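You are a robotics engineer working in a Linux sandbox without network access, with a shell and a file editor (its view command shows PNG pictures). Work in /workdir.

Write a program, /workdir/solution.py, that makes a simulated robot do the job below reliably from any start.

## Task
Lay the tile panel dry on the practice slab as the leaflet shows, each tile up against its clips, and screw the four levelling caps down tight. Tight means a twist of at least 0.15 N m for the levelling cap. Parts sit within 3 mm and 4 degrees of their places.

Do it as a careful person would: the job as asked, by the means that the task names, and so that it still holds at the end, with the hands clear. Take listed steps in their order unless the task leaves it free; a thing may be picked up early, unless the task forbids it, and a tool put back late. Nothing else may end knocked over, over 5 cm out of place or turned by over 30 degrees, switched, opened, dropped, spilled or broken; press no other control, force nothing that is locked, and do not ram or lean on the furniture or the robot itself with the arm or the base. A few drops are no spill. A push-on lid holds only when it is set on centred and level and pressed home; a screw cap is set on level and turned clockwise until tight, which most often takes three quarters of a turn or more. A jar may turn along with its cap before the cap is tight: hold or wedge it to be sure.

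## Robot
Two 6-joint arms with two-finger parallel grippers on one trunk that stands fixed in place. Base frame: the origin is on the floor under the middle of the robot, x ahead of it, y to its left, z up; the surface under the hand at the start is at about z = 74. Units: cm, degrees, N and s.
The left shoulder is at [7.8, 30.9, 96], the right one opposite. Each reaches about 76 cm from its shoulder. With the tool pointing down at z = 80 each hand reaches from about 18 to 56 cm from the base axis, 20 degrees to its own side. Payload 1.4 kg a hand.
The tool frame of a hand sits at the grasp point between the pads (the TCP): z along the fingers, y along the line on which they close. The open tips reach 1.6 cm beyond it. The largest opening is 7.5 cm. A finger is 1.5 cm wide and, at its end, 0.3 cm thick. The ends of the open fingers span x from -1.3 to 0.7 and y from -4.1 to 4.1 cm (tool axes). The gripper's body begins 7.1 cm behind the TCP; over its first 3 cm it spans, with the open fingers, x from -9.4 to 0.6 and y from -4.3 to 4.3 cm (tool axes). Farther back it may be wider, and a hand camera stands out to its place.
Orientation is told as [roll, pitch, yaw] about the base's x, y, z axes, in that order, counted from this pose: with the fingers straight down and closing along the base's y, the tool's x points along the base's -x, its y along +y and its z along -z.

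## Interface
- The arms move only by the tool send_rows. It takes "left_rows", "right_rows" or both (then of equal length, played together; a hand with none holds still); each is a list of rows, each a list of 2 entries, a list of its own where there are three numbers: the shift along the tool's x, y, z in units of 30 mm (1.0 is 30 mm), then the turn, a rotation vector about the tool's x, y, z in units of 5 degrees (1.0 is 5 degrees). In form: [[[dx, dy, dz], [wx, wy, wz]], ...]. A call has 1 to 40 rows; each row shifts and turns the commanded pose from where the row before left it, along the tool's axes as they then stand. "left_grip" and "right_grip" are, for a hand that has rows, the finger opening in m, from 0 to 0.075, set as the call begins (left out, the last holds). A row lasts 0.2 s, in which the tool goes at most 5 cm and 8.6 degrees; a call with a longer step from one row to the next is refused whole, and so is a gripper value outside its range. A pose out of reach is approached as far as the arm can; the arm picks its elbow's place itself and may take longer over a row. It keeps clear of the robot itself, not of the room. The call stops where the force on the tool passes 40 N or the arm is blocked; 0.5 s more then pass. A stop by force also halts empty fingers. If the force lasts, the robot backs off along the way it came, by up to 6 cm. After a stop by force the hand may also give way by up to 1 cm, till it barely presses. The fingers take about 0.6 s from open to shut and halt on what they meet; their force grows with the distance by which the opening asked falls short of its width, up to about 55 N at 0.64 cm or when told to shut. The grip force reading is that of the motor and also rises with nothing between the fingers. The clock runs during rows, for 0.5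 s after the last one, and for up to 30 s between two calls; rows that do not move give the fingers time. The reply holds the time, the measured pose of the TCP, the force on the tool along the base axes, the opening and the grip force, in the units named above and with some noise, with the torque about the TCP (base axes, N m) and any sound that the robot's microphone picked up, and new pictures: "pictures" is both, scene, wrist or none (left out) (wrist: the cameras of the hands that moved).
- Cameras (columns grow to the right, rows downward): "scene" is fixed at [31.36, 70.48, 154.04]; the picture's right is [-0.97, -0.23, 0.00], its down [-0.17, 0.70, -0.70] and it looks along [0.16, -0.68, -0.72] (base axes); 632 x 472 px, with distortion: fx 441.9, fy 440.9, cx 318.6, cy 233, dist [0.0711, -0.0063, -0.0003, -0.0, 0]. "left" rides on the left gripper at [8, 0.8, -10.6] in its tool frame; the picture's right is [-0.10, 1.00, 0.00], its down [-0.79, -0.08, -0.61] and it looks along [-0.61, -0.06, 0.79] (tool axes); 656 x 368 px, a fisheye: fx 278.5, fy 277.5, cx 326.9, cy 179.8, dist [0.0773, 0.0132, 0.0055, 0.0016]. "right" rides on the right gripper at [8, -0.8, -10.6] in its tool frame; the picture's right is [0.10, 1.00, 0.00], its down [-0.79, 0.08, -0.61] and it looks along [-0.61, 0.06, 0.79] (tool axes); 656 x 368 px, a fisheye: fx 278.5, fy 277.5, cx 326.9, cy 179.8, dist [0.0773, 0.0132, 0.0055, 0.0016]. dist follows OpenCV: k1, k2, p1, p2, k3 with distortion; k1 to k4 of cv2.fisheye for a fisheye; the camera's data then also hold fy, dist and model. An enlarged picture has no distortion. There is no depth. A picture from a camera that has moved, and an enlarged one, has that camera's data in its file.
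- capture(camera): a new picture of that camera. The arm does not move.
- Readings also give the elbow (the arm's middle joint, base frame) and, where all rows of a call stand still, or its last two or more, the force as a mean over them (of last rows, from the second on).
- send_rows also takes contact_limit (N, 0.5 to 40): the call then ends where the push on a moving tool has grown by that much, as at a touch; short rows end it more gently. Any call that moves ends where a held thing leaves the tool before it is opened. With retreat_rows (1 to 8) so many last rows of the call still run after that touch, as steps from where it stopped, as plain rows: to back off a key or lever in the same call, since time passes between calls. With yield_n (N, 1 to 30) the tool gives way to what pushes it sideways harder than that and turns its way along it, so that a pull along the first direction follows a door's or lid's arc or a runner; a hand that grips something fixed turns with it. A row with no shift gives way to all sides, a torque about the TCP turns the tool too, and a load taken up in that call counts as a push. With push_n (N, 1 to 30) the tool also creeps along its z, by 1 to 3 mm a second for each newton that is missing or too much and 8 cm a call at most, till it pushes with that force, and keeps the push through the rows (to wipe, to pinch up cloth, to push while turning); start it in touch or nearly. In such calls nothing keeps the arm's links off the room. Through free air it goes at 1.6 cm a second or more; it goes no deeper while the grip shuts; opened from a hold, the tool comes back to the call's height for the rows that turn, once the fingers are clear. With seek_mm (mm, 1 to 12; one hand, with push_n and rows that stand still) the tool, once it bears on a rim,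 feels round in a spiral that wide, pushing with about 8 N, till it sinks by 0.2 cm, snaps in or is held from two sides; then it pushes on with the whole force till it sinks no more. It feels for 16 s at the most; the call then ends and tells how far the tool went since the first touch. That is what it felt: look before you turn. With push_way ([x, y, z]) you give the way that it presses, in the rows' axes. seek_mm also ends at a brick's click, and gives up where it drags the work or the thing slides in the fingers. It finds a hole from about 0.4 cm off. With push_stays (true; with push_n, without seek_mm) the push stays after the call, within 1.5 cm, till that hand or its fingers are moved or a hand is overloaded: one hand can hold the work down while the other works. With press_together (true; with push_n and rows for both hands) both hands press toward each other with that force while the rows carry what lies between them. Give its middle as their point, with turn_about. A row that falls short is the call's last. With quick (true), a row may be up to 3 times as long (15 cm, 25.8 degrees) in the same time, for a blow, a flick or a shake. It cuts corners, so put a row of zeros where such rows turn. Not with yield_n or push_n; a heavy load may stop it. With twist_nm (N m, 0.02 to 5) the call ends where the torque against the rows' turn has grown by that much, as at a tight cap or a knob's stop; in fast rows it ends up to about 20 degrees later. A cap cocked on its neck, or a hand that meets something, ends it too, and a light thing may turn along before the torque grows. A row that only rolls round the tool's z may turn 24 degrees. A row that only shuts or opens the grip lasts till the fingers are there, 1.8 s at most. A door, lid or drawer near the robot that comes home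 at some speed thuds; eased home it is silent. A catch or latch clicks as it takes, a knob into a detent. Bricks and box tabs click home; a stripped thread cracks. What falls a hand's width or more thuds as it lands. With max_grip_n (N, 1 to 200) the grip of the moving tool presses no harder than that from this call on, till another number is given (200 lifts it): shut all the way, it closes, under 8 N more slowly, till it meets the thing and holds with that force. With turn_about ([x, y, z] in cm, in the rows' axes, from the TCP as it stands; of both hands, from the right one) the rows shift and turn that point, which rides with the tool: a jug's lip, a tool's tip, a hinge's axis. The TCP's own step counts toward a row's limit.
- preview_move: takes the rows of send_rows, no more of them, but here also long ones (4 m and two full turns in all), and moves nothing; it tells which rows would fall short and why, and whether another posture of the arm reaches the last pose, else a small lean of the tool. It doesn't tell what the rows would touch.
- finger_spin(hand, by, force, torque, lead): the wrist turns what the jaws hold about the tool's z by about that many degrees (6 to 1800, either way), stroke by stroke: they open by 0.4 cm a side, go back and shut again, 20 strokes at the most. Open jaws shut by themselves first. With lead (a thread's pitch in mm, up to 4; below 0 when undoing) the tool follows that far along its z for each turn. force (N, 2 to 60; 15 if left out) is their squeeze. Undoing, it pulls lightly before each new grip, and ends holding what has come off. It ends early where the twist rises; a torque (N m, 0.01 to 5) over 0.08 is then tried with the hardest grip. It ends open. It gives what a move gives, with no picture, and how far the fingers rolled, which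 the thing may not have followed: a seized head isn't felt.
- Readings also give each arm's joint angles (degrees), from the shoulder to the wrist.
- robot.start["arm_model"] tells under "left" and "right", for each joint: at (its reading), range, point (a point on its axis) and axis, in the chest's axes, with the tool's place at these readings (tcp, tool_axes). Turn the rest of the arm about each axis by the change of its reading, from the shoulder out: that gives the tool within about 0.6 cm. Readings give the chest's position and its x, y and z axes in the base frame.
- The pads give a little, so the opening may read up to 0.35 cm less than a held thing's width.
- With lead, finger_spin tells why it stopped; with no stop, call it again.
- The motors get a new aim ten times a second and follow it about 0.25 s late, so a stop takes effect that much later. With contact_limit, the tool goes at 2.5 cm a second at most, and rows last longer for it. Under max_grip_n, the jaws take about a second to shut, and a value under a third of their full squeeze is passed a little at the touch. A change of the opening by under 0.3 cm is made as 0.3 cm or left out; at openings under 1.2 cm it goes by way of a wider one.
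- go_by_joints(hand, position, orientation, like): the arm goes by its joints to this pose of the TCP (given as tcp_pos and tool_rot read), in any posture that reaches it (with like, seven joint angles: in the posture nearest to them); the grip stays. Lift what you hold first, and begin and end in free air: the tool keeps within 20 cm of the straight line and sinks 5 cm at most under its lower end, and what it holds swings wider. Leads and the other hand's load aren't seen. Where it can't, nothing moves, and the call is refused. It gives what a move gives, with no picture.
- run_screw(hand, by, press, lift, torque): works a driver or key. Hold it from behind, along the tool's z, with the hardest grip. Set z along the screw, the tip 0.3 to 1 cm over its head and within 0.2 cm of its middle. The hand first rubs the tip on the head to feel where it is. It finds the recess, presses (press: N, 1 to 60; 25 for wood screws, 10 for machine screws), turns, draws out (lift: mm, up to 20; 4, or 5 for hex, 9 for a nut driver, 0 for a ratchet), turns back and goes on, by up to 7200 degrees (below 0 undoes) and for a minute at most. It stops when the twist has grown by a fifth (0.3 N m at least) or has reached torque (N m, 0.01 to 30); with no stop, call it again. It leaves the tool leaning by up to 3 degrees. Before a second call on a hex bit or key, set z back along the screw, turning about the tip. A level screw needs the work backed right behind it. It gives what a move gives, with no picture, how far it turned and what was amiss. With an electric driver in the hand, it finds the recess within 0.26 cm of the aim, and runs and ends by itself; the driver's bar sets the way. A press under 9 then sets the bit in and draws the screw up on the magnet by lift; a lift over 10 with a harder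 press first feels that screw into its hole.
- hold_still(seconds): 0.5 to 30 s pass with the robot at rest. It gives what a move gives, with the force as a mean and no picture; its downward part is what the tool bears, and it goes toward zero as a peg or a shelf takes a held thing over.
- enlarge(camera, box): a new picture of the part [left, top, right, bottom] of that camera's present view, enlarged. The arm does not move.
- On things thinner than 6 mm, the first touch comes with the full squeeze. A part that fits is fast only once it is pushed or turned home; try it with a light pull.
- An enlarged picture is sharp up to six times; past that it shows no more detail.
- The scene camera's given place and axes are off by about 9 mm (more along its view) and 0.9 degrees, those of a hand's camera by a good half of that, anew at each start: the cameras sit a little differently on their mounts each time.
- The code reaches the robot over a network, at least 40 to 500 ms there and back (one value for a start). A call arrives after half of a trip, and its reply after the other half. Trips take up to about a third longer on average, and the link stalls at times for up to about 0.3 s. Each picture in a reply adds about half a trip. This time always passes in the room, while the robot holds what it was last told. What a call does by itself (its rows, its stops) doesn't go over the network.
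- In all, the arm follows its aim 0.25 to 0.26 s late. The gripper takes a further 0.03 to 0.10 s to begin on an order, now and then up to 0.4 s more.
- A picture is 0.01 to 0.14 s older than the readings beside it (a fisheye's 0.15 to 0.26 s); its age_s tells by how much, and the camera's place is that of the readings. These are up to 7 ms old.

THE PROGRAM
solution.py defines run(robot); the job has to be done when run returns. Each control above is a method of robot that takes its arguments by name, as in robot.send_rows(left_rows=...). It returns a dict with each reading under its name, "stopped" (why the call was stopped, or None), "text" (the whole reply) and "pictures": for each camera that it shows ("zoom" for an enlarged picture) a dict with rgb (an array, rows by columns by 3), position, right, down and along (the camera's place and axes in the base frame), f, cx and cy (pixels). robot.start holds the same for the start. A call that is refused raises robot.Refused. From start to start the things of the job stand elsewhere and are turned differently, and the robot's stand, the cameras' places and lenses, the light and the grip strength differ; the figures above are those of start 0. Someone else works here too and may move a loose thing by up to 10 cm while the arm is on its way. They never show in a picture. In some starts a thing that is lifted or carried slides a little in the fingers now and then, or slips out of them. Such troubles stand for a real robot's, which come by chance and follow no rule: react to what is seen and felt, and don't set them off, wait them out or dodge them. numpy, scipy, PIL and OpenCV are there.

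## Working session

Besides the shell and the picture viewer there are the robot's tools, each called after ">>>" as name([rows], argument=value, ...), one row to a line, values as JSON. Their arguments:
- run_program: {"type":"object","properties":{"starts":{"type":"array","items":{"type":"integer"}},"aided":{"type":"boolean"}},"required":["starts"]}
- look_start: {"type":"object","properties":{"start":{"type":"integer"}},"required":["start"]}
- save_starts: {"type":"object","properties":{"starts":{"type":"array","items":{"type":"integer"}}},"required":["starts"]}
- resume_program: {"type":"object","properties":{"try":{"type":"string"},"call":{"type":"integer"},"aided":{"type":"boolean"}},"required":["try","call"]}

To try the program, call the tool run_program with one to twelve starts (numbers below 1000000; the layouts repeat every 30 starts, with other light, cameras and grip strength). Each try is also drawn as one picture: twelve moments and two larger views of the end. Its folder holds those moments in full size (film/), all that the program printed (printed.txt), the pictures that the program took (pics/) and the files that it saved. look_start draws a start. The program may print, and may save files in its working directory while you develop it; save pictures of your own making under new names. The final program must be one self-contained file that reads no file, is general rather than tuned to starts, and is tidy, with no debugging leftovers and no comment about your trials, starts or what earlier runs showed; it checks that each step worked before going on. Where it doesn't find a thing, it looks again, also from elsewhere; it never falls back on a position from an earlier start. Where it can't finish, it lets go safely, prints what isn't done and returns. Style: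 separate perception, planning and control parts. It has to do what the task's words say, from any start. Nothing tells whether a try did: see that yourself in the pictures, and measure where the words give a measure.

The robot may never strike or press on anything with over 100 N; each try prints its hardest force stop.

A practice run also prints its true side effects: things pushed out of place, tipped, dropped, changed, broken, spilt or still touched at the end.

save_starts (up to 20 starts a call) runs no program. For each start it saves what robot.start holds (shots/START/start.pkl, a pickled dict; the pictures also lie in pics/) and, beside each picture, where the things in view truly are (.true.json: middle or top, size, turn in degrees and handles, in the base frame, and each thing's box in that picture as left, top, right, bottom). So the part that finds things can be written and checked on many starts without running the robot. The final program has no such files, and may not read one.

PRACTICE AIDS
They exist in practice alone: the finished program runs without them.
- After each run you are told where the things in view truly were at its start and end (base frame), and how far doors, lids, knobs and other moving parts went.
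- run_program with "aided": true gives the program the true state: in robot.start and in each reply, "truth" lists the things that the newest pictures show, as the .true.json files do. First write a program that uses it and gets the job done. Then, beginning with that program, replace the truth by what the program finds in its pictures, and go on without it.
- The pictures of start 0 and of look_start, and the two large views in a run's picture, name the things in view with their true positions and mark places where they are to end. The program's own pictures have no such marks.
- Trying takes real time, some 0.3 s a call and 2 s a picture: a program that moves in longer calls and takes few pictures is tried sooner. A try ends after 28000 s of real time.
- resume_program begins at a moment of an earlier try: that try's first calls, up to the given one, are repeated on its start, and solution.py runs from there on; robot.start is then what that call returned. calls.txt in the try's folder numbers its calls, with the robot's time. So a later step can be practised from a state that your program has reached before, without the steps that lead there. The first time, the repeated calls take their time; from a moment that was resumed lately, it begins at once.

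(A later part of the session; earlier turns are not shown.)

>>> run_program(starts=[36,39,49,30,32,34,37,40,48,50,55,59], aided=true)

```text
start 36: the program ran to its end; ended at 1807 s after 987 calls; force stops 0; side effects: none; picture: runs/017_start36/film.png
truly, at the start (base frame, cm): black brick tile middle [44.3, -28.0, 75.7], turned -2.0 degrees; white brick tile middle [44.3, 36.0, 75.7], turned 0.0 degrees; white brick tile middle [57.0, 44.0, 75.7], turned 2.0 degrees; white brick tile middle [39.5, -39.7, 75.7], turned -122.0 degrees; green brick tile middle [44.3, 44.0, 75.7], turned 0.0 degrees; green brick tile middle [39.1, 26.2, 75.7], turned -93.0 degrees; white brick tile middle [57.0, 28.0, 75.7], turned -2.0 degrees; green brick tile middle [57.0, 36.0, 75.7], turned 0.0 degrees; green brick tile middle [44.3, -20.0, 75.7], turned 2.0 degrees; levelling clip middle [54.5, -19.3, 76.8], turned 0.0 degrees; levelling clip middle [54.5, -25.1, 76.8], turned 0.0 degrees; levelling clip middle [54.5, -30.9, 76.8], turned 0.0 degrees; levelling clip middle [54.5, -36.7, 76.8], turned 0.0 degrees; edge trim middle [61.5, -28.0, 75.9], turned 0.0 degrees; edge trim middle [62.0, -44.2, 74.5], turned 90.0 degrees; levelling cap middle [67.0, 45.0, 76.9], turned -90.0 degrees
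truly, at the end (base frame, cm): black brick tile middle [55.1, 4.0, 76.7], turned 90.0 degrees; white brick tile middle [60.4, 4.0, 76.7], turned -90.0 degrees; white brick tile middle [55.0, 14.4, 76.7], turned -89.0 degrees; white brick tile middle [55.0, -6.3, 76.7], turned -91.0 degrees; green brick tile middle [60.5, 14.3, 76.7], turned 90.0 degrees; green brick tile middle [49.8, 14.4, 76.7], turned -91.0 degrees; white brick tile middle [49.7, 4.0, 76.7], turned -90.0 degrees; green brick tile middle [49.8, -6.3, 76.7], turned -90.0 degrees; green brick tile middle [60.5, -6.3, 76.7], turned 90.0 degrees; levelling clip middle [57.7, -1.2, 77.5], turned 90.0 degrees; levelling clip middle [57.7, 9.1, 77.5], turned -90.0 degrees; levelling clip middle [52.4, -1.1, 77.5], turned 90.0 degrees; edge trim middle [55.1, -11.9, 76.5], turned -90.0 degrees; edge trim middle [55.1, 20.0, 76.5], turned -90.0 degrees; levelling cap middle [52.4, 9.2, 80.0], turned -168.0 degrees; levelling cap middle [57.7, -1.2, 80.0], turned -171.0 degrees
t done: the black tile in the middle row at y = 0 is not in place; the cap at x = 3, y = 5 is not tight; the cap at x = 3, y = -5 is not tight; the cap at x = -3, y = 5 is not tight; the cap at x = -3, y = -5 is not in place.
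END #987 t 1807 real 3751 cpu 330

start 39: the program ran to its end; ended at 1953 s after 920 calls; force stops 0; side effects: none; picture: runs/017_start39/film.png
truly, at the start (base frame, cm): black brick tile middle [38.3, -45.7, 75.7], turned -1.0 degrees; white brick tile middle [39.1, 19.7, 75.7], turned 2.0 degrees; white brick tile middle [51.5, 28.1, 75.7], turned 4.0 degrees; white brick tile middle [33.2, -53.3, 75.7], turned -7.0 degrees; green brick tile middle [38.8, 27.7, 75.7], turned 2.0 degrees; green brick tile middle [37.5, 11.1, 75.7], turned -4.0 degrees; white brick tile middle [52.0, 12.1, 75.7], turned 0.0 degrees; green brick tile middle [51.8, 20.1, 75.7], turned 2.0 degrees; green brick tile middle [38.1, -37.7, 75.7], turned 3.0 degrees; levelling clip middle [50.4, -35.1, 76.8], turned -62.0 degrees; levelling clip middle [48.4, -42.6, 76.8], turned 1.0 degrees; levelling clip middle [48.5, -48.4, 76.8], turned 1.0 degrees; levelling clip middle [48.6, -54.2, 76.8], turned 1.0 degrees; edge trim middle [55.5, -45.4, 75.9], turned 1.0 degrees; edge trim middle [61.0, -45.3, 75.9], turned 1.0 degrees; levelling cap middle [61.5, 29.4, 76.9], turned -88.0 degrees
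truly, at the end (base frame, cm): black brick tile middle [50.0, -11.0, 76.7], turned 90.0 degrees; white brick tile middle [55.4, -11.0, 76.7], turned 91.0 degrees; white brick tile middle [44.6, -11.0, 76.7], turned -90.0 degrees; white brick tile middle [50.0, -0.6, 76.7], turned 90.0 degrees; green brick tile middle [44.6, -0.6, 76.7], turned -90.0 degrees; green brick tile middle [55.3, -21.4, 76.7], turned 89.0 degrees; white brick tile middle [50.0, -21.3, 76.7], turned 90.0 degrees; green brick tile middle [44.7, -21.3, 76.7], turned -89.0 degrees; green brick tile middle [55.4, -0.6, 76.7], turned 91.0 degrees; levelling clip middle [52.7, -16.2, 77.5], turned 87.0 degrees; levelling clip middle [47.3, -16.2, 77.5], turned 88.0 degrees; edge trim middle [50.1, 4.9, 76.5], turned 90.0 degrees; edge trim middle [50.1, -27.0, 76.5], turned 90.0 degrees; levelling cap middle [52.7, -16.2, 78.9], turned -180.0 degrees; levelling cap middle [52.7, -5.8, 78.9], turned -154.0 degrees; levelling cap middle [47.3, -16.2, 78.9], turned -131.0 degrees
The panel is laid and its caps are tight.
END #920 t 1953 real 4613 cpu 129

start 49: the program ran to its end; ended at 2056 s after 1021 calls; force stops 0; side effects: none; picture: runs/017_start49/film.png
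truly, at the start (base frame, cm): black brick tile middle [32.9, -38.2, 75.7], turned 174.0 degrees; white brick tile middle [39.3, 26.0, 75.7], turned 0.0 degrees; white brick tile middle [52.0, 34.0, 75.7], turned 2.0 degrees; white brick tile middle [31.8, -46.2, 75.7], turned 178.0 degrees; green brick tile middle [39.3, 34.0, 75.7], turned 0.0 degrees; green brick tile middle [39.3, 18.0, 75.7], turned 2.0 degrees; white brick tile middle [52.0, 18.0, 75.7], turned -2.0 degrees; green brick tile middle [52.0, 26.0, 75.7], turned 0.0 degrees; green brick tile middle [37.7, -29.2, 75.7], turned 2.0 degrees; levelling clip middle [47.9, -28.6, 76.8], turned 0.0 degrees; levelling clip middle [41.6, -34.8, 76.8], turned 6.0 degrees; levelling clip middle [50.3, -36.5, 76.8], turned -75.0 degrees; levelling clip middle [44.6, -49.7, 76.5], turned 25.0 degrees; edge trim middle [54.9, -37.3, 75.9], turned 0.0 degrees; edge trim middle [60.4, -37.3, 75.9], turned 0.0 degrees; levelling cap middle [62.0, 35.0, 76.9], turned -90.0 degrees
truly, at the end (base frame, cm): black brick tile middle [50.0, -6.0, 76.7], turned -90.0 degrees; white brick tile middle [50.1, 4.4, 76.7], turned -91.0 degrees; white brick tile middle [44.7, -6.0, 76.7], turned -90.0 degrees; white brick tile middle [49.9, -16.5, 76.7], turned -91.0 degrees; green brick tile middle [55.4, 4.4, 76.7], turned -90.0 degrees; green brick tile middle [44.7, 4.4, 76.7], turned -91.0 degrees; white brick tile middle [55.4, -6.0, 76.7], turned -90.0 degrees; green brick tile middle [44.6, -16.4, 76.7], turned -88.0 degrees; green brick tile middle [55.3, -16.4, 76.7], turned 89.0 degrees; levelling clip middle [47.3, -0.8, 77.5], turned 88.0 degrees; edge trim middle [50.1, 9.9, 76.5], turned 90.0 degrees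; edge trim middle [50.1, -22.0, 76.5], turned 90.0 degrees; levelling cap middle [52.7, -0.8, 78.9], turned -120.0 degrees; levelling cap middle [47.3, -0.8, 78.9], turned -95.0 degrees; levelling cap middle [52.7, -11.2, 78.9], turned -141.0 degrees; levelling cap middle [47.3, -11.2, 78.9], turned -115.0 degrees
The panel is laid and its caps are tight.
END #1021 t 2056 real 4713 cpu 116

start 30: the program ran to its end; ended at 3081 s after 1474 calls; force stops 0; side effects: none; picture: runs/017_start30/film.png
truly, at the start (base frame, cm): black brick tile middle [42.3, -33.3, 75.7], turned -1.0 degrees; white brick tile middle [44.3, 30.4, 75.7], turned -1.0 degrees; white brick tile middle [57.1, 38.3, 75.7], turned 1.0 degrees; white brick tile middle [39.3, -42.2, 75.7], turned -36.0 degrees; green brick tile middle [44.4, 38.4, 75.7], turned -1.0 degrees; green brick tile middle [38.7, 19.8, 75.7], turned -86.0 degrees; white brick tile middle [56.9, 22.3, 75.7], turned -3.0 degrees; green brick tile middle [57.0, 30.3, 75.7], turned -1.0 degrees; green brick tile middle [42.1, -25.3, 75.7], turned 3.0 degrees; levelling clip middle [52.3, -24.4, 76.8], turned 1.0 degrees; levelling clip middle [52.4, -30.2, 76.8], turned 1.0 degrees; levelling clip middle [52.5, -35.9, 76.8], turned 1.0 degrees; levelling clip middle [50.8, -44.4, 76.8], turned 74.0 degrees; edge trim middle [61.7, -43.9, 75.9], turned -173.0 degrees; edge trim middle [65.0, -32.8, 75.9], turned 1.0 degrees; levelling cap middle [67.1, 39.1, 76.9], turned -91.0 degrees
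truly, at the end (base frame, cm): black brick tile middle [55.0, -1.0, 76.7], turned 91.0 degrees; white brick tile middle [54.9, 9.4, 76.7], turned -89.0 degrees; white brick tile middle [60.4, -1.0, 76.7], turned -89.0 degrees; white brick tile middle [55.0, -11.3, 76.7], turned -90.0 degrees; green brick tile middle [60.4, 9.4, 76.7], turned -90.0 degrees; green brick tile middle [49.6, 9.4, 76.7], turned -89.0 degrees; white brick tile middle [49.6, -1.0, 76.7], turned -89.0 degrees; green brick tile middle [49.6, -11.3, 76.7], turned -90.0 degrees; green brick tile middle [60.3, -11.4, 76.7], turned 89.0 degrees; levelling clip middle [52.3, -6.2, 77.5], turned 89.0 degrees; edge trim middle [55.1, 15.0, 76.5], turned 90.0 degrees; edge trim middle [55.1, -17.0, 76.5], turned -90.0 degrees; levelling cap middle [52.3, 4.2, 78.9], turned -121.0 degrees; levelling cap middle [52.3, -6.2, 78.9], turned -97.0 degrees; levelling cap middle [57.7, -6.2, 78.9], turned -149.0 degrees; levelling cap middle [57.7, 4.2, 78.9], turned -122.0 degrees
TIME LIMIT
END #1474 t 3080 real 6002 cpu 258

start 32: the program ran to its end; ended at 2330 s after 1113 calls; force stops 0; side effects: none; picture: runs/017_start32/film.png
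truly, at the start (base frame, cm): black brick tile middle [42.2, -37.2, 75.7], turned -2.0 degrees; white brick tile middle [44.3, 26.0, 75.7], turned 0.0 degrees; white brick tile middle [57.0, 34.0, 75.7], turned 2.0 degrees; white brick tile middle [37.6, -47.6, 75.7], turned 131.0 degrees; green brick tile middle [44.3, 34.0, 75.7], turned 0.0 degrees; green brick tile middle [44.3, 18.0, 75.7], turned 2.0 degrees; white brick tile middle [57.0, 18.0, 75.7], turned -2.0 degrees; green brick tile middle [57.0, 26.0, 75.7], turned 0.0 degrees; green brick tile middle [42.2, -29.2, 75.7], turned 2.0 degrees; levelling clip middle [52.3, -27.3, 76.8], turned 84.0 degrees; levelling clip middle [52.4, -34.3, 76.8], turned 0.0 degrees; levelling clip middle [52.4, -40.1, 76.8], turned 0.0 degrees; levelling clip middle [49.5, -46.1, 76.8], turned -180.0 degrees; edge trim middle [58.2, -34.7, 75.9], turned -166.0 degrees; edge trim middle [64.9, -37.2, 75.9], turned 0.0 degrees; levelling cap middle [67.0, 35.0, 76.9], turned -90.0 degrees
truly, at the end (base frame, cm): black brick tile middle [55.0, -6.0, 76.7], turned 91.0 degrees; white brick tile middle [55.0, 4.4, 76.7], turned -90.0 degrees; white brick tile middle [60.4, -6.0, 76.7], turned -90.0 degrees; white brick tile middle [55.0, -16.3, 76.7], turned -90.0 degrees; green brick tile middle [49.6, -16.3, 76.7], turned -89.0 degrees; green brick tile middle [49.6, 4.4, 76.7], turned -90.0 degrees; white brick tile middle [49.6, -6.0, 76.7], turned -90.0 degrees; green brick tile middle [60.4, 4.4, 76.7], turned -90.0 degrees; green brick tile middle [60.3, -16.4, 76.7], turned -92.0 degrees; levelling clip middle [57.7, -11.2, 77.5], turned 87.0 degrees; edge trim middle [55.1, 10.0, 76.5], turned -90.0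 degrees; edge trim middle [54.9, -22.0, 76.5], turned -90.0 degrees; levelling cap middle [52.3, -11.2, 78.9], turned -114.0 degrees; levelling cap middle [57.7, -11.2, 78.9], turned -85.0 degrees; levelling cap middle [57.7, -0.8, 78.9], turned -144.0 degrees; levelling cap middle [52.3, -0.8, 78.9], turned -144.0 degrees
The panel is laid and its caps are tight.
END #1113 t 2330 real 5414 cpu 164

start 34: the program ran to its end; ended at 2977 s after 1420 calls; force stops 0; side effects: none; picture: runs/017_start34/film.png
truly, at the start (base frame, cm): black brick tile middle [37.7, -34.1, 75.7], turned -3.0 degrees; white brick tile middle [39.3, 31.0, 75.7], turned 0.0 degrees; white brick tile middle [52.0, 39.0, 75.7], turned 2.0 degrees; white brick tile middle [33.4, -43.7, 75.7], turned -16.0 degrees; green brick tile middle [39.3, 39.0, 75.7], turned 0.0 degrees; green brick tile middle [39.3, 23.0, 75.7], turned 2.0 degrees; white brick tile middle [52.0, 23.0, 75.7], turned -2.0 degrees; green brick tile middle [52.0, 31.0, 75.7], turned 0.0 degrees; green brick tile middle [31.6, -25.9, 75.7], turned -2.0 degrees; levelling clip middle [50.4, -23.3, 76.8], turned 61.0 degrees; levelling clip middle [47.9, -31.3, 76.8], turned -1.0 degrees; levelling clip middle [42.7, -41.1, 76.8], turned -9.0 degrees; levelling clip middle [47.8, -42.9, 76.8], turned -1.0 degrees; edge trim middle [54.9, -34.3, 75.9], turned -1.0 degrees; edge trim middle [60.2, -40.0, 75.9], turned -170.0 degrees; levelling cap middle [62.0, 40.0, 76.9], turned -90.0 degrees
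truly, at the end (base frame, cm): black brick tile middle [50.0, -1.0, 76.7], turned 90.0 degrees; white brick tile middle [50.0, 9.4, 76.7], turned -90.0 degrees; white brick tile middle [55.4, -1.0, 76.7], turned -90.0 degrees; white brick tile middle [50.0, -11.4, 76.7], turned 91.0 degrees; green brick tile middle [55.4, 9.4, 76.7], turned -90.0 degrees; green brick tile middle [44.7, 9.4, 76.7], turned -90.0 degrees; white brick tile middle [44.6, -1.0, 76.7], turned -90.0 degrees; green brick tile middle [44.5, -11.4, 76.7], turned -89.0 degrees; green brick tile middle [55.3, -11.5, 76.7], turned -91.0 degrees; levelling clip middle [47.3, 4.2, 77.5], turned 88.0 degrees; edge trim middle [50.1, 15.0, 76.5], turned 90.0 degrees; edge trim middle [50.1, -17.0, 76.5], turned -90.0 degrees; levelling cap middle [52.7, 4.2, 78.9], turned -113.0 degrees; levelling cap middle [52.7, -6.2, 78.9], turned -90.0 degrees; levelling cap middle [47.3, 4.2, 78.9], turned -98.0 degrees; levelling cap middle [47.3, -6.1, 78.9], turned 42.0 degrees
Not done: the black tile in the middle row at y = 0 is not in place.
END #1420 t 2976 real 5716 cpu 232

start 37: the program ran to its end; ended at 2404 s after 1144 calls; force stops 0; side effects: none; picture: runs/017_start37/film.png
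truly, at the start (base frame, cm): black brick tile middle [42.6, -32.6, 75.7], turned -3.0 degrees; white brick tile middle [44.3, 31.0, 75.7], turned 0.0 degrees; white brick tile middle [57.0, 39.0, 75.7], turned 2.0 degrees; white brick tile middle [36.6, -43.4, 75.7], turned 127.0 degrees; green brick tile middle [44.3, 39.0, 75.7], turned 0.0 degrees; green brick tile middle [42.3, 24.0, 75.7], turned -4.0 degrees; white brick tile middle [57.0, 23.0, 75.7], turned -2.0 degrees; green brick tile middle [57.0, 31.0, 75.7], turned 0.0 degrees; green brick tile middle [42.6, -24.6, 75.7], turned 1.0 degrees; levelling clip middle [52.8, -24.0, 76.8], turned -1.0 degrees; levelling clip middle [54.1, -29.5, 76.8], turned 87.0 degrees; levelling clip middle [52.7, -35.6, 76.8], turned -1.0 degrees; levelling clip middle [46.6, -43.2, 76.8], turned 10.0 degrees; edge trim middle [62.1, -35.1, 75.9], turned 4.0 degrees; edge trim middle [65.3, -32.8, 75.9], turned -1.0 degrees; levelling cap middle [67.0, 40.0, 76.9], turned -90.0 degrees
truly, at the end (base frame, cm): black brick tile middle [55.0, -1.0, 76.7], turned 90.0 degrees; white brick tile middle [60.4, -1.1, 76.7], turned -91.0 degrees; white brick tile middle [55.0, 9.4, 76.7], turned -90.0 degrees; white brick tile middle [55.1, -11.4, 76.7], turned -89.0 degrees; green brick tile middle [49.7, -11.4, 76.7], turned -88.0 degrees; green brick tile middle [49.7, 9.4, 76.7], turned -91.0 degrees; white brick tile middle [49.6, -1.0, 76.7], turned -90.0 degrees; green brick tile middle [60.4, 9.3, 76.7], turned -91.0 degrees; green brick tile middle [60.3, -11.4, 76.7], turned 90.0 degrees; levelling clip middle [52.3, 4.2, 77.5], turned 89.0 degrees; edge trim middle [55.0, 15.2, 76.6], turned 90.0 degrees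; edge trim middle [55.1, -17.0, 76.5], turned -90.0 degrees; levelling cap middle [52.3, 4.2, 78.9], turned -116.0 degrees; levelling cap middle [52.3, -6.2, 78.9], turned 79.0 degrees; levelling cap middle [57.7, -6.2, 78.9], turned -159.0 degrees; levelling cap middle [57.7, 4.2, 78.9], turned -109.0 degrees
Not done: the edge trim at y = 16 is not in place.
END #1144 t 2404 real 5392 cpu 133

start 40: the program ran to its end; ended at 2909 s after 1371 calls; force stops 0; side effects: none; picture: runs/017_start40/film.png
truly, at the start (base frame, cm): black brick tile middle [42.3, -37.8, 75.7], turned -1.0 degrees; white brick tile middle [44.3, 26.0, 75.7], turned 0.0 degrees; white brick tile middle [57.0, 34.0, 75.7], turned 2.0 degrees; white brick tile middle [40.1, -47.5, 75.7], turned -125.0 degrees; green brick tile middle [44.3, 34.0, 75.7], turned 0.0 degrees; green brick tile middle [44.3, 18.0, 75.7], turned 2.0 degrees; white brick tile middle [57.0, 18.0, 75.7], turned -2.0 degrees; green brick tile middle [57.0, 26.0, 75.7], turned 0.0 degrees; green brick tile middle [42.1, -29.8, 75.7], turned 3.0 degrees; levelling clip middle [53.4, -29.8, 76.8], turned -151.0 degrees; levelling clip middle [52.4, -34.7, 76.8], turned 1.0 degrees; levelling clip middle [52.5, -40.5, 76.8], turned 1.0 degrees; levelling clip middle [53.6, -49.0, 76.8], turned -177.0 degrees; edge trim middle [60.9, -42.7, 75.9], turned -171.0 degrees; edge trim middle [65.0, -37.4, 75.9], turned 1.0 degrees; levelling cap middle [67.0, 35.0, 76.9], turned -90.0 degrees
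truly, at the end (base frame, cm): black brick tile middle [55.0, -6.0, 76.7], turned 90.0 degrees; white brick tile middle [49.6, -6.0, 76.7], turned -89.0 degrees; white brick tile middle [55.0, 4.4, 76.7], turned -89.0 degrees; white brick tile middle [54.9, -16.4, 76.7], turned 89.0 degrees; green brick tile middle [49.7, 4.4, 76.7], turned -91.0 degrees; green brick tile middle [60.5, 4.3, 76.7], turned -91.0 degrees; white brick tile middle [60.4, -6.1, 76.7], turned -90.0 degrees; green brick tile middle [49.7, -16.4, 76.7], turned -89.0 degrees; green brick tile middle [60.3, -16.4, 76.7], turned 90.0 degrees; edge trim middle [55.1, 10.0, 76.5], turned -90.0 degrees; edge trim middle [55.1, -22.0, 76.5], turned -90.0 degrees; levelling cap middle [57.7, -0.8, 78.9], turned -105.0 degrees; levelling cap middle [57.7, -11.2, 78.9], turned -23.0 degrees; levelling cap middle [52.3, -11.2, 78.9], turned -105.0 degrees; levelling cap middle [52.3, -0.8, 78.9], turned 123.0 degrees; clip board middle [52.0, -37.6, 74.6], turned -89.0 degrees
TIME LIMIT
END #1371 t 2909 real 6000 cpu 261

start 48: the program ran to its end; ended at 2406 s after 1249 calls; force stops 0; side effects: none; picture: runs/017_start48/film.png
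truly, at the start (base frame, cm): black brick tile middle [39.3, -28.0, 75.7], turned -2.0 degrees; white brick tile middle [41.0, 35.9, 75.7], turned -1.0 degrees; white brick tile middle [53.8, 43.7, 75.7], turned 1.0 degrees; white brick tile middle [39.3, -36.0, 75.7], turned -2.0 degrees; green brick tile middle [41.1, 43.9, 75.7], turned -1.0 degrees; green brick tile middle [40.8, 27.9, 75.7], turned 1.0 degrees; white brick tile middle [53.5, 27.7, 75.7], turned -3.0 degrees; green brick tile middle [53.7, 35.7, 75.7], turned -1.0 degrees; green brick tile middle [36.7, -20.1, 75.7], turned -1.0 degrees; levelling clip middle [49.5, -19.3, 76.8], turned 0.0 degrees; levelling clip middle [49.5, -25.1, 76.8], turned 0.0 degrees; levelling clip middle [49.5, -30.9, 76.8], turned 0.0 degrees; levelling clip middle [50.5, -40.9, 76.3], turned 28.0 degrees; edge trim middle [56.5, -28.0, 75.9], turned 0.0 degrees; edge trim middle [62.0, -28.0, 75.9], turned 0.0 degrees; levelling cap middle [63.8, 44.6, 76.9], turned -91.0 degrees
truly, at the end (base frame, cm): black brick tile middle [50.0, 4.0, 76.7], turned 90.0 degrees; white brick tile middle [49.9, 14.4, 76.7], turned -89.0 degrees; white brick tile middle [44.6, 4.0, 76.7], turned -89.0 degrees; white brick tile middle [50.1, -6.4, 76.7], turned 91.0 degrees; green brick tile middle [44.6, -6.4, 76.7], turned -89.0 degrees; green brick tile middle [55.4, 14.4, 76.7], turned -89.0 degrees; white brick tile middle [55.4, 3.9, 76.7], turned -89.0 degrees; green brick tile middle [44.6, 14.4, 76.7], turned -90.0 degrees; green brick tile middle [55.4, -6.4, 76.7], turned 90.0 degrees; levelling clip middle [52.7, 9.1, 77.5], turned 88.0 degrees; edge trim middle [50.1, 20.0, 76.5], turned -90.0 degrees; edge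 trim middle [49.9, -11.9, 76.5], turned -90.0 degrees; levelling cap middle [47.3, 9.2, 78.9], turned -103.0 degrees; levelling cap middle [52.7, -1.2, 78.9], turned -114.0 degrees; levelling cap middle [52.7, 9.1, 78.9], turned -111.0 degrees; levelling cap middle [47.3, -1.2, 78.9], turned 7.0 degrees
The panel is laid and its caps are tight.
END #1249 t 2406 real 5249 cpu 154

start 50: the program ran to its end; ended at 2042 s after 965 calls; force stops 0; side effects: none; picture: runs/017_start50/film.png
truly, at the start (base frame, cm): black brick tile middle [38.5, -38.8, 75.7], turned 0.0 degrees; white brick tile middle [36.7, 25.3, 75.7], turned 0.0 degrees; white brick tile middle [49.4, 33.3, 75.7], turned 2.0 degrees; white brick tile middle [38.9, -46.8, 75.7], turned 0.0 degrees; green brick tile middle [36.7, 33.3, 75.7], turned 0.0 degrees; green brick tile middle [36.7, 17.3, 75.7], turned 2.0 degrees; white brick tile middle [49.4, 17.3, 75.7], turned -2.0 degrees; green brick tile middle [49.4, 25.3, 75.7], turned 0.0 degrees; green brick tile middle [38.2, -30.8, 75.7], turned 4.0 degrees; levelling clip middle [48.4, -29.7, 76.8], turned 2.0 degrees; levelling clip middle [48.6, -35.5, 76.8], turned 2.0 degrees; levelling clip middle [49.5, -44.4, 76.8], turned -171.0 degrees; levelling clip middle [51.0, -50.9, 76.4], turned -153.0 degrees; edge trim middle [56.9, -45.1, 75.9], turned 171.0 degrees; edge trim middle [62.4, -35.0, 75.9], turned 175.0 degrees; levelling cap middle [59.4, 34.3, 76.9], turned -90.0 degrees
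truly, at the end (base frame, cm): black brick tile middle [50.0, -6.0, 76.7], turned 90.0 degrees; white brick tile middle [50.0, 4.4, 76.7], turned -90.0 degrees; white brick tile middle [55.3, -6.0, 76.7], turned -90.0 degrees; white brick tile middle [50.0, -16.4, 76.7], turned 90.0 degrees; green brick tile middle [44.8, 4.4, 76.7], turned -92.0 degrees; green brick tile middle [44.6, -16.4, 76.7], turned -88.0 degrees; white brick tile middle [44.5, -6.0, 76.7], turned -90.0 degrees; green brick tile middle [55.3, 4.4, 76.7], turned -90.0 degrees; green brick tile middle [55.3, -16.4, 76.7], turned -90.0 degrees; edge trim middle [50.1, 10.0, 76.5], turned -90.0 degrees; edge trim middle [50.1, -22.0, 76.5], turned -90.0 degrees; levelling cap middle [47.3, -11.2, 78.9], turned -165.0 degrees; levelling cap middle [52.7, -0.8, 78.9], turned -7.0 degrees; levelling cap middle [47.3, -0.8, 78.9], turned 88.0 degrees; levelling cap middle [52.7, -11.2, 78.9], turned -137.0 degrees; clip board middle [48.2, -38.4, 74.6], turned -88.0 degrees
The panel is laid and its caps are tight.
END #965 t 2042 real 4556 cpu 103

start 55: the program ran to its end; ended at 2376 s after 1207 calls; force stops 0; side effects: none; picture: runs/017_start55/film.png
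truly, at the start (base frame, cm): black brick tile middle [39.3, -33.0, 75.7], turned -2.0 degrees; white brick tile middle [33.3, 31.0, 75.7], turned 1.0 degrees; white brick tile middle [51.1, 38.2, 75.7], turned 3.0 degrees; white brick tile middle [36.2, -44.6, 75.7], turned 75.0 degrees; green brick tile middle [38.4, 38.0, 75.7], turned 1.0 degrees; green brick tile middle [38.6, 22.0, 75.7], turned 3.0 degrees; white brick tile middle [51.3, 22.2, 75.7], turned -1.0 degrees; green brick tile middle [51.2, 30.2, 75.7], turned 1.0 degrees; green brick tile middle [39.3, -25.0, 75.7], turned 2.0 degrees; levelling clip middle [49.5, -24.3, 76.8], turned 0.0 degrees; levelling clip middle [49.5, -30.1, 76.8], turned 0.0 degrees; levelling clip middle [49.5, -35.9, 76.8], turned 0.0 degrees; levelling clip middle [44.0, -43.9, 76.8], turned 95.0 degrees; edge trim middle [56.5, -33.0, 75.9], turned 0.0 degrees; edge trim middle [62.8, -31.3, 75.9], turned 178.0 degrees; levelling cap middle [61.1, 39.3, 76.9], turned -89.0 degrees
truly, at the end (base frame, cm): black brick tile middle [50.0, -1.0, 76.7], turned 90.0 degrees; white brick tile middle [49.9, 9.4, 76.7], turned -89.0 degrees; white brick tile middle [55.4, -1.0, 76.7], turned -89.0 degrees; white brick tile middle [50.0, -11.4, 76.7], turned -90.0 degrees; green brick tile middle [55.4, 9.4, 76.7], turned -89.0 degrees; green brick tile middle [44.7, 9.4, 76.7], turned -91.0 degrees; white brick tile middle [44.6, -1.0, 76.7], turned -89.0 degrees; green brick tile middle [44.7, -11.3, 76.7], turned -90.0 degrees; green brick tile middle [55.3, -11.4, 76.7], turned -91.0 degrees; edge trim middle [50.1, 15.0, 76.5], turned 90.0 degrees; edge trim middle [50.1, -17.0, 76.5], turned -90.0 degrees; levelling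 cap middle [52.7, 4.2, 78.9], turned -118.0 degrees; levelling cap middle [47.3, 4.2, 78.9], turned -104.0 degrees; levelling cap middle [52.7, -6.2, 78.9], turned -55.0 degrees; levelling cap middle [47.3, -6.2, 78.9], turned -107.0 degrees; clip board middle [49.0, -33.0, 74.6], turned -90.0 degrees
The panel is laid and its caps are tight.
END #1207 t 2376 real 5275 cpu 120

start 59: the program ran to its end; ended at 2253 s after 1099 calls; force stops 0; side effects: none; picture: runs/017_start59/film.png
truly, at the start (base frame, cm): black brick tile middle [39.3, -28.0, 75.7], turned -2.0 degrees; white brick tile middle [38.3, 35.9, 75.7], turned -1.0 degrees; white brick tile middle [51.1, 43.7, 75.7], turned 1.0 degrees; white brick tile middle [40.0, -38.1, 75.7], turned 93.0 degrees; green brick tile middle [33.5, 42.7, 75.7], turned 6.0 degrees; green brick tile middle [38.2, 27.9, 75.7], turned 1.0 degrees; white brick tile middle [50.9, 27.7, 75.7], turned -3.0 degrees; green brick tile middle [51.0, 35.7, 75.7], turned -1.0 degrees; green brick tile middle [39.3, -20.0, 75.7], turned 2.0 degrees; levelling clip middle [49.5, -19.3, 76.8], turned 0.0 degrees; levelling clip middle [49.5, -25.1, 76.8], turned 0.0 degrees; levelling clip middle [50.0, -34.4, 76.8], turned 24.0 degrees; levelling clip middle [49.3, -41.4, 76.1], turned 178.0 degrees; edge trim middle [57.8, -37.8, 75.9], turned 174.0 degrees; edge trim middle [62.0, -28.0, 75.9], turned 0.0 degrees; levelling cap middle [61.2, 44.6, 76.9], turned -91.0 degrees
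truly, at the end (base frame, cm): black brick tile middle [50.0, 4.0, 76.9], turned 90.0 degrees; white brick tile middle [49.9, 14.5, 76.8], turned 91.0 degrees; white brick tile middle [55.3, 4.1, 76.7], turned -90.0 degrees; white brick tile middle [50.1, -6.5, 77.0], turned -88.0 degrees; green brick tile middle [44.3, -6.4, 77.0], turned -89.0 degrees; green brick tile middle [55.3, 14.5, 76.7], turned -88.0 degrees; white brick tile middle [44.5, 4.1, 76.9], turned -91.0 degrees; green brick tile middle [44.5, 14.4, 76.8], turned 90.0 degrees; green brick tile middle [55.7, -6.4, 76.7], turned 90.0 degrees; levelling clip middle [47.1, -1.2, 77.8], turned -99.0 degrees; edge trim middle [50.1, 20.0, 76.5], turned -90.0 degrees; edge trim middle [50.0, -12.1, 76.6], turned -90.0 degrees; levelling cap middle [47.3, 9.2, 79.0], turned -98.0 degrees; levelling cap middle [52.6, 9.3, 79.0], turned 16.0 degrees; levelling cap middle [52.8, -1.1, 79.1], turned -41.0 degrees; levelling cap middle [47.1, -1.2, 79.2], turned 50.0 degrees
ow at y = -10 is not in place; the green tile in the far row at y = -10 is not in place; the green tile in the near row at y = -10 is not in place; the cap at x = 3, y = 5 is not tight; the cap at x = 3, y = -5 is not tight.
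END #1099 t 2253 real 5022 cpu 158
```

```bash
cd /workdir; for s in 36 39 49 30 32 34 37 40 48 50 55 59; do echo "== $s"; grep -h "STOPPED\|NOT SEATED\|looking for\|no pick\|no part\|loosen\|far off" runs/017_start$s/log.txt | cut -c1-130 | head -24; done
```

```text
== 36
   far off [ 0.61 -0.11  0.95 -1.1  -1.69  0.72]
   far off [ 0.67 -0.38  1.19 -1.   -1.85  0.59]
   far off [ 0.14 -0.07  1.24 -0.63 -0.96 -0.57]
#602 no pick for the cap at x = -3, y = -5 [18.97 21.37 -0.37] 90.30258077460104
#602 looking for levelling cap [18.97 21.37 -0.37]
#609 no pick for the cap at x = -3, y = -5 [19.   21.21 -0.36] 90.13773643182653
#609 looking for levelling cap [19.   21.21 -0.36]
#615 no pick for the cap at x = -3, y = -5 [18.98 21.24 -0.36] 90.16168101957832
#615 looking for levelling cap [18.98 21.24 -0.36]
#621 no pick for the cap at x = -3, y = -5 [18.99 21.22 -0.37] 90.16580021957382
#643 looking for levelling cap [18.99 21.22 -0.37]
#647 no pick for the cap at x = -3, y = -5 [18.93 21.12 -0.3 ] 90.3779434310656
#647 looking for levelling cap [18.93 21.12 -0.3 ]
#654 no pick for the cap at x = -3, y = -5 [18.92 21.27 -0.29] 90.43577904133127
#654 looking for levelling cap [18.92 21.27 -0.29]
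#656 no pick for the cap at x = -3, y = -5 [18.84 21.19 -0.22] 90.40440686111242
#656 looking for levelling cap [18.84 21.19 -0.22]
#662 no pick for the cap at x = -3, y = -5 [18.98 21.23 -0.35] 90.16547666746835
#674 NOT SEATED the black tile in the middle row at y = 0 False
#690 looking for levelling cap [18.98 21.23 -0.35]
#694 no pick for the black tile in the middle row at y = 0 [ 0.38 -0.01  0.57] 0.10248269840137958
#703 NOT SEATED the black tile in the middle row at y = 0 False
#703 no pick for the black tile in the middle row at y = 0 [ 0.46 -0.01  0.57] 0.18189400075352463
#713 NOT SEATED the black tile in the middle row at y = 0 False
== 39
#220 the black tile in the middle row at y = 0: no pick after the approach False
#220 looking for black tile [-14.13 -36.23  -1.73]
#544 the cap at x = 3, y = -5: no pick after the approach True
== 49
#86 STOPPED in serve: stopped in row 8 (right hand): the held thing left the tool; the commanded pose is now the measured one
#89 looking for edge trim [  4.59 -25.89   5.95]
   far off [ 0.79 -0.44  0.96 -0.83 -1.85 -0.01]
#470 the green tile in the near row at y = 10: no pick after the approach False
#470 looking for green tile [-9.39 21.83 -1.31]
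#484 STOPPED in serve: stopped in row 10 (left hand): the held thing left the tool; the commanded pose is now the measured one
#487 looking for green tile [-7.1  16.75  3.65]
#913 NOT SEATED the black tile in the middle row at y = 0 False
#936 no pick for the black tile in the middle row at y = 0 [-0.04 -0.13  1.47] 2.1478475643891235
== 30
   far off [ 0.46  0.31  0.93  0.18 -1.59  0.49]
#1102 NOT SEATED the black tile in the middle row at y = 0 None
#1143 looking for black tile [-0.09 -0.11  0.51]
#1174 no pick for the black tile in the middle row at y = 0 [-12.08  12.2    2.58] 69.11167322937504
#1174 looking for black tile [-12.08  12.2    2.58]
#1188 no pick for the black tile in the middle row at y = 0 [-12.48   0.03   0.98] 66.31495234053992
#1188 looking for black tile [-12.48   0.03   0.98]
#1271 no part for the black tile in the middle row at y = 0
#1315 NOT SEATED the white tile in the far row at y = 0 False
#1328 no pick for the black tile in the middle row at y = 0 [-11.97  12.23   2.46] 69.07130697131714
#1328 looking for black tile [-11.97  12.23   2.46]
#1387 looking for black tile [-11.97  12.23   2.46]
#1447 no part for the black tile in the middle row at y = 0
== 32
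#84 the edge trim at y = -16: no pick after the approach False
#84 looking for edge trim [  9.96 -31.19  -0.28]
#98 STOPPED in serve: stopped in row 9 (right hand): the held thing left the tool; the commanded pose is now the measured one
#101 looking for edge trim [  0.99 -23.98   4.23]
#130 the edge trim at y = -16: no pick after the approach True
#146 the edge trim at y = -16: no pick after the approach False
#146 looking for edge trim [-4.83 -5.58  1.02]
#180 the edge trim at y = -16: no pick after the approach True
#193 the edge trim at y = -16: no pick after the approach False
#193 looking for edge trim [-7.87 -8.94  1.6 ]
   far off [-0.3   0.28 -1.08  1.21  1.08 -0.01]
#636 the green tile in the near row at y = 10: no pick after the approach False
#636 looking for green tile [-9.48 21.97 -1.27]
== 34
#73 looking for levelling clip [ -1.98 -30.31   0.57]
#163 NOT SEATED the clip at x = 3, y = -5 False
   far off [ 0.37  0.38  1.08  0.57 -1.08  0.4 ]
#886 NOT SEATED the black tile in the middle row at y = 0 None
#915 looking for black tile [0.06 0.09 0.53]
#930 no pick for the black tile in the middle row at y = 0 [-1.18  0.01  2.4 ] 99.78414167885566
#930 looking for black tile [-1.18  0.01  2.4 ]
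#1012 no part for the black tile in the middle row at y = 0
#1118 no part for the black tile in the middle row at y = 0
#1203 looking for black tile [-1.4  -1.57  2.5 ]
#1271 looking for black tile [-1.4  -1.57  2.5 ]
#1291 no pick for the black tile in the middle row at y = 0 [-1.22  0.24  2.48] 99.65073876475638
#1291 looking for black tile [-1.22  0.24  2.48]
#1373 looking for black tile [-1.22  0.24  2.48]
#1401 no pick for the black tile in the middle row at y = 0 [-1.21 -0.53  2.49] 101.26599793456738
== 37
#558 STOPPED in serve: stopped in row 7 (left hand): the held thing left the tool; the commanded pose is now the measured one
#561 looking for green tile [-5.85 10.55  3.65]
#957 NOT SEATED the edge trim at y = 16 False
#957 no pick for the edge trim at y = 16 [ 0.03 16.22  0.4 ] 62.93671946294118
#966 NOT SEATED the edge trim at y = 16 False
#966 no pick for the edge trim at y = 16 [ 0.03 16.23  0.41] 64.2990956426723
#976 NOT SEATED the edge trim at y = 16 False
#985 no pick for the edge trim at y = 16 [ 0.02 16.23  0.41] 64.51005579038575
#994 NOT SEATED the edge trim at y = 16 False
#994 no pick for the edge trim at y = 16 [ 0.02 16.23  0.42] 64.5071668759194
#1004 NOT SEATED the edge trim at y = 16 False
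#1004 no pick for the edge trim at y = 16 [ 0.02 16.23  0.41] 64.51963027258867
#1013 NOT SEATED the edge trim at y = 16 False
#1013 no pick for the edge trim at y = 16 [ 0.02 16.23  0.41] 64.72653786106643
#1022 NOT SEATED the edge trim at y = 16 False
#1038 no pick for the edge trim at y = 16 [ 0.02 16.23  0.41] 64.70154124044087
#1047 NOT SEATED the edge trim at y = 16 False
#1047 no pick for the edge trim at y = 16 [ 0.02 16.23  0.42] 64.72128072882775
#1056 NOT SEATED the edge trim at y = 16 False
#1056 no pick for the edge trim at y = 16 [ 0.03 16.21  0.38] 64.34108241993954
#1066 NOT SEATED the edge trim at y = 16 False
#1066 no pick for the edge trim at y = 16 [ 0.02 16.23  0.41] 64.52507440106751
#1075 NOT SEATED the edge trim at y = 16 False
#1090 no pick for the edge trim at y = 16 [ 0.03 16.23  0.42] 64.54905433757386
== 40
#438 STOPPED in serve: stopped in row 7 (left hand): the held thing left the tool; the commanded pose is now the measured one
#441 looking for green tile [ 2.74 31.91  3.22]
#974 NOT SEATED the black tile in the middle row at y = 0 None
   far off [ 0.72  0.19  1.27  0.88 -1.91 -0.12]
#1011 looking for black tile [-0.03  0.01  0.59]
#1077 looking for black tile [-0.03  0.01  0.59]
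#1087 looking for black tile [-0.03  0.01  0.59]
#1116 looking for black tile [-0.03  0.01  0.59]
#1132 looking for black tile [-0.03  0.01  0.59]
#1198 looking for black tile [-0.03  0.01  0.59]
#1208 looking for black tile [-0.03  0.01  0.59]
#1219 looking for black tile [-0.03  0.01  0.59]
#1229 looking for black tile [-0.03  0.01  0.59]
#1242 looking for black tile [-0.03  0.01  0.59]
#1252 looking for black tile [-0.03  0.01  0.59]
#1263 looking for black tile [-0.03  0.01  0.59]
#1273 looking for black tile [-0.03  0.01  0.59]
#1284 looking for black tile [-0.03  0.01  0.59]
#1308 looking for black tile [-0.03  0.01  0.59]
#1330 no pick for the black tile in the middle row at y = 0 [-1.39 -0.46  2.37] 89.94533280143874
#1330 looking for black tile [-1.39 -0.46  2.37]
== 48
#248 STOPPED in serve: stopped in row 8 (right hand): the held thing left the tool; the commanded pose is now the measured one
#251 looking for black tile [ -1.19 -18.79   4.55]
#459 STOPPED in serve: stopped in row 9 (left hand): the held thing left the tool; the commanded pose is now the measured one
#462 looking for green tile [-0.43 19.2   3.43]
   far off [ 0.59 -0.18  0.93 -0.84 -1.18  0.14]
#738 STOPPED in confirm: out of reach
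#947 NOT SEATED the black tile in the middle row at y = 0 False
#973 no pick for the black tile in the middle row at y = 0 [ 0.05 -0.31  1.15] 5.443889875462725
#985 NOT SEATED the black tile in the middle row at y = 0 False
#985 no pick for the black tile in the middle row at y = 0 [ 0.03 -0.31  0.57] 0.09740044654904724
#998 NOT SEATED the black tile in the middle row at y = 0 False
#1020 no pick for the black tile in the middle row at y = 0 [-0.02 -0.34  0.63] 0.31055427698649496
#1032 NOT SEATED the black tile in the middle row at y = 0 False
#1032 no pick for the black tile in the middle row at y = 0 [ 0.01 -0.38  0.59] 0.11052333881296285
#1044 NOT SEATED the black tile in the middle row at y = 0 False
#1044 no pick for the black tile in the middle row at y = 0 [ 0.03 -0.42  0.57] 0.11303409184543553
#1057 NOT SEATED the black tile in the middle row at y = 0 False
#1057 no pick for the black tile in the middle row at y = 0 [ 0.03 -0.41  0.57] 0.14626341355612185
#1069 NOT SEATED the black tile in the middle row at y = 0 False
#1091 no pick for the black tile in the middle row at y = 0 [ 0.04 -0.37  0.56] 0.14409880739208758
#1103 NOT SEATED the black tile in the middle row at y = 0 False
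#1103 no pick for the black tile in the middle row at y = 0 [ 0.02 -0.41  0.58] 0.10085730434463838
#1116 NOT SEATED the black tile in the middle row at y = 0 False
#1116 no pick for the black tile in the middle row at y = 0 [-0.01 -0.37  0.64] 0.1408910672829803
== 50
#202 the black tile in the middle row at y = 0: no pick after the approach False
#202 looking for black tile [-13.36 -33.9   -1.73]
#842 NOT SEATED the black tile in the middle row at y = 0 False
#871 no pick for the black tile in the middle row at y = 0 [ 0.03 -0.06  1.31] 6.29729603077316
== 55
   far off [-0.62  0.18 -0.84  0.74  1.29  0.65]
#418 STOPPED in serve: stopped in row 7 (left hand): the held thing left the tool; the commanded pose is now the measured one
#421 looking for green tile [ 1.74 31.31  3.01]
#917 loosen the cap at x = -3, y = -5
#956 NOT SEATED the black tile in the middle row at y = 0 False
#991 no pick for the black tile in the middle row at y = 0 [ 0.38 -0.    0.7 ] 1.0406992669630895
#1078 NOT SEATED the black tile in the middle row at y = 0 False
#1107 no pick for the black tile in the middle row at y = 0 [ 0.33 -0.01  0.72] 3.144751134071108
== 59
#96 the edge trim at y = -16: no pick after the approach False
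#96 looking for edge trim [ 12.07 -31.9   -0.32]
#225 the black tile in the middle row at y = 0: no pick after the approach False
#225 looking for black tile [-13.27 -31.16  -1.53]
#849 NOT SEATED the edge trim at y = -16 False
#858 NOT SEATED the white tile in the middle row at y = -10 False
#871 NOT SEATED the green tile in the far row at y = -10 False
#883 NOT SEATED the green tile in the near row at y = -10 False
#895 NOT SEATED the black tile in the middle row at y = 0 False
   far off [ 0.51  0.3   0.81  0.92 -1.14  0.34]
#901 loosen the cap at x = 3, y = 5
#912 loosen the cap at x = 3, y = -5
#966 no pick for the edge trim at y = -16 [  0.03 -16.07   0.61] 35.042736314350634
#977 NOT SEATED the edge trim at y = -16 False
#977 no pick for the edge trim at y = -16 [  0.01 -16.02   0.65] 31.238925425612067
#986 NOT SEATED the edge trim at y = -16 False
#986 no pick for the edge trim at y = -16 [  0.01 -16.02   0.59] 27.64984730240908
#995 NOT SEATED the edge trim at y = -16 False
#995 no pick for the edge trim at y = -16 [  0.02 -16.06   0.52] 23.198795019471476
#1005 NOT SEATED the edge trim at y = -16 False
#1005 no pick for the edge trim at y = -16 [  0.02 -16.05   0.52] 22.84464560214225
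#1014 NOT SEATED the edge trim at y = -16 False
#1014 no pick for the edge trim at y = -16 [  0.01 -16.05   0.52] 22.189084798959517
#1023 NOT SEATED the edge trim at y = -16 False
```

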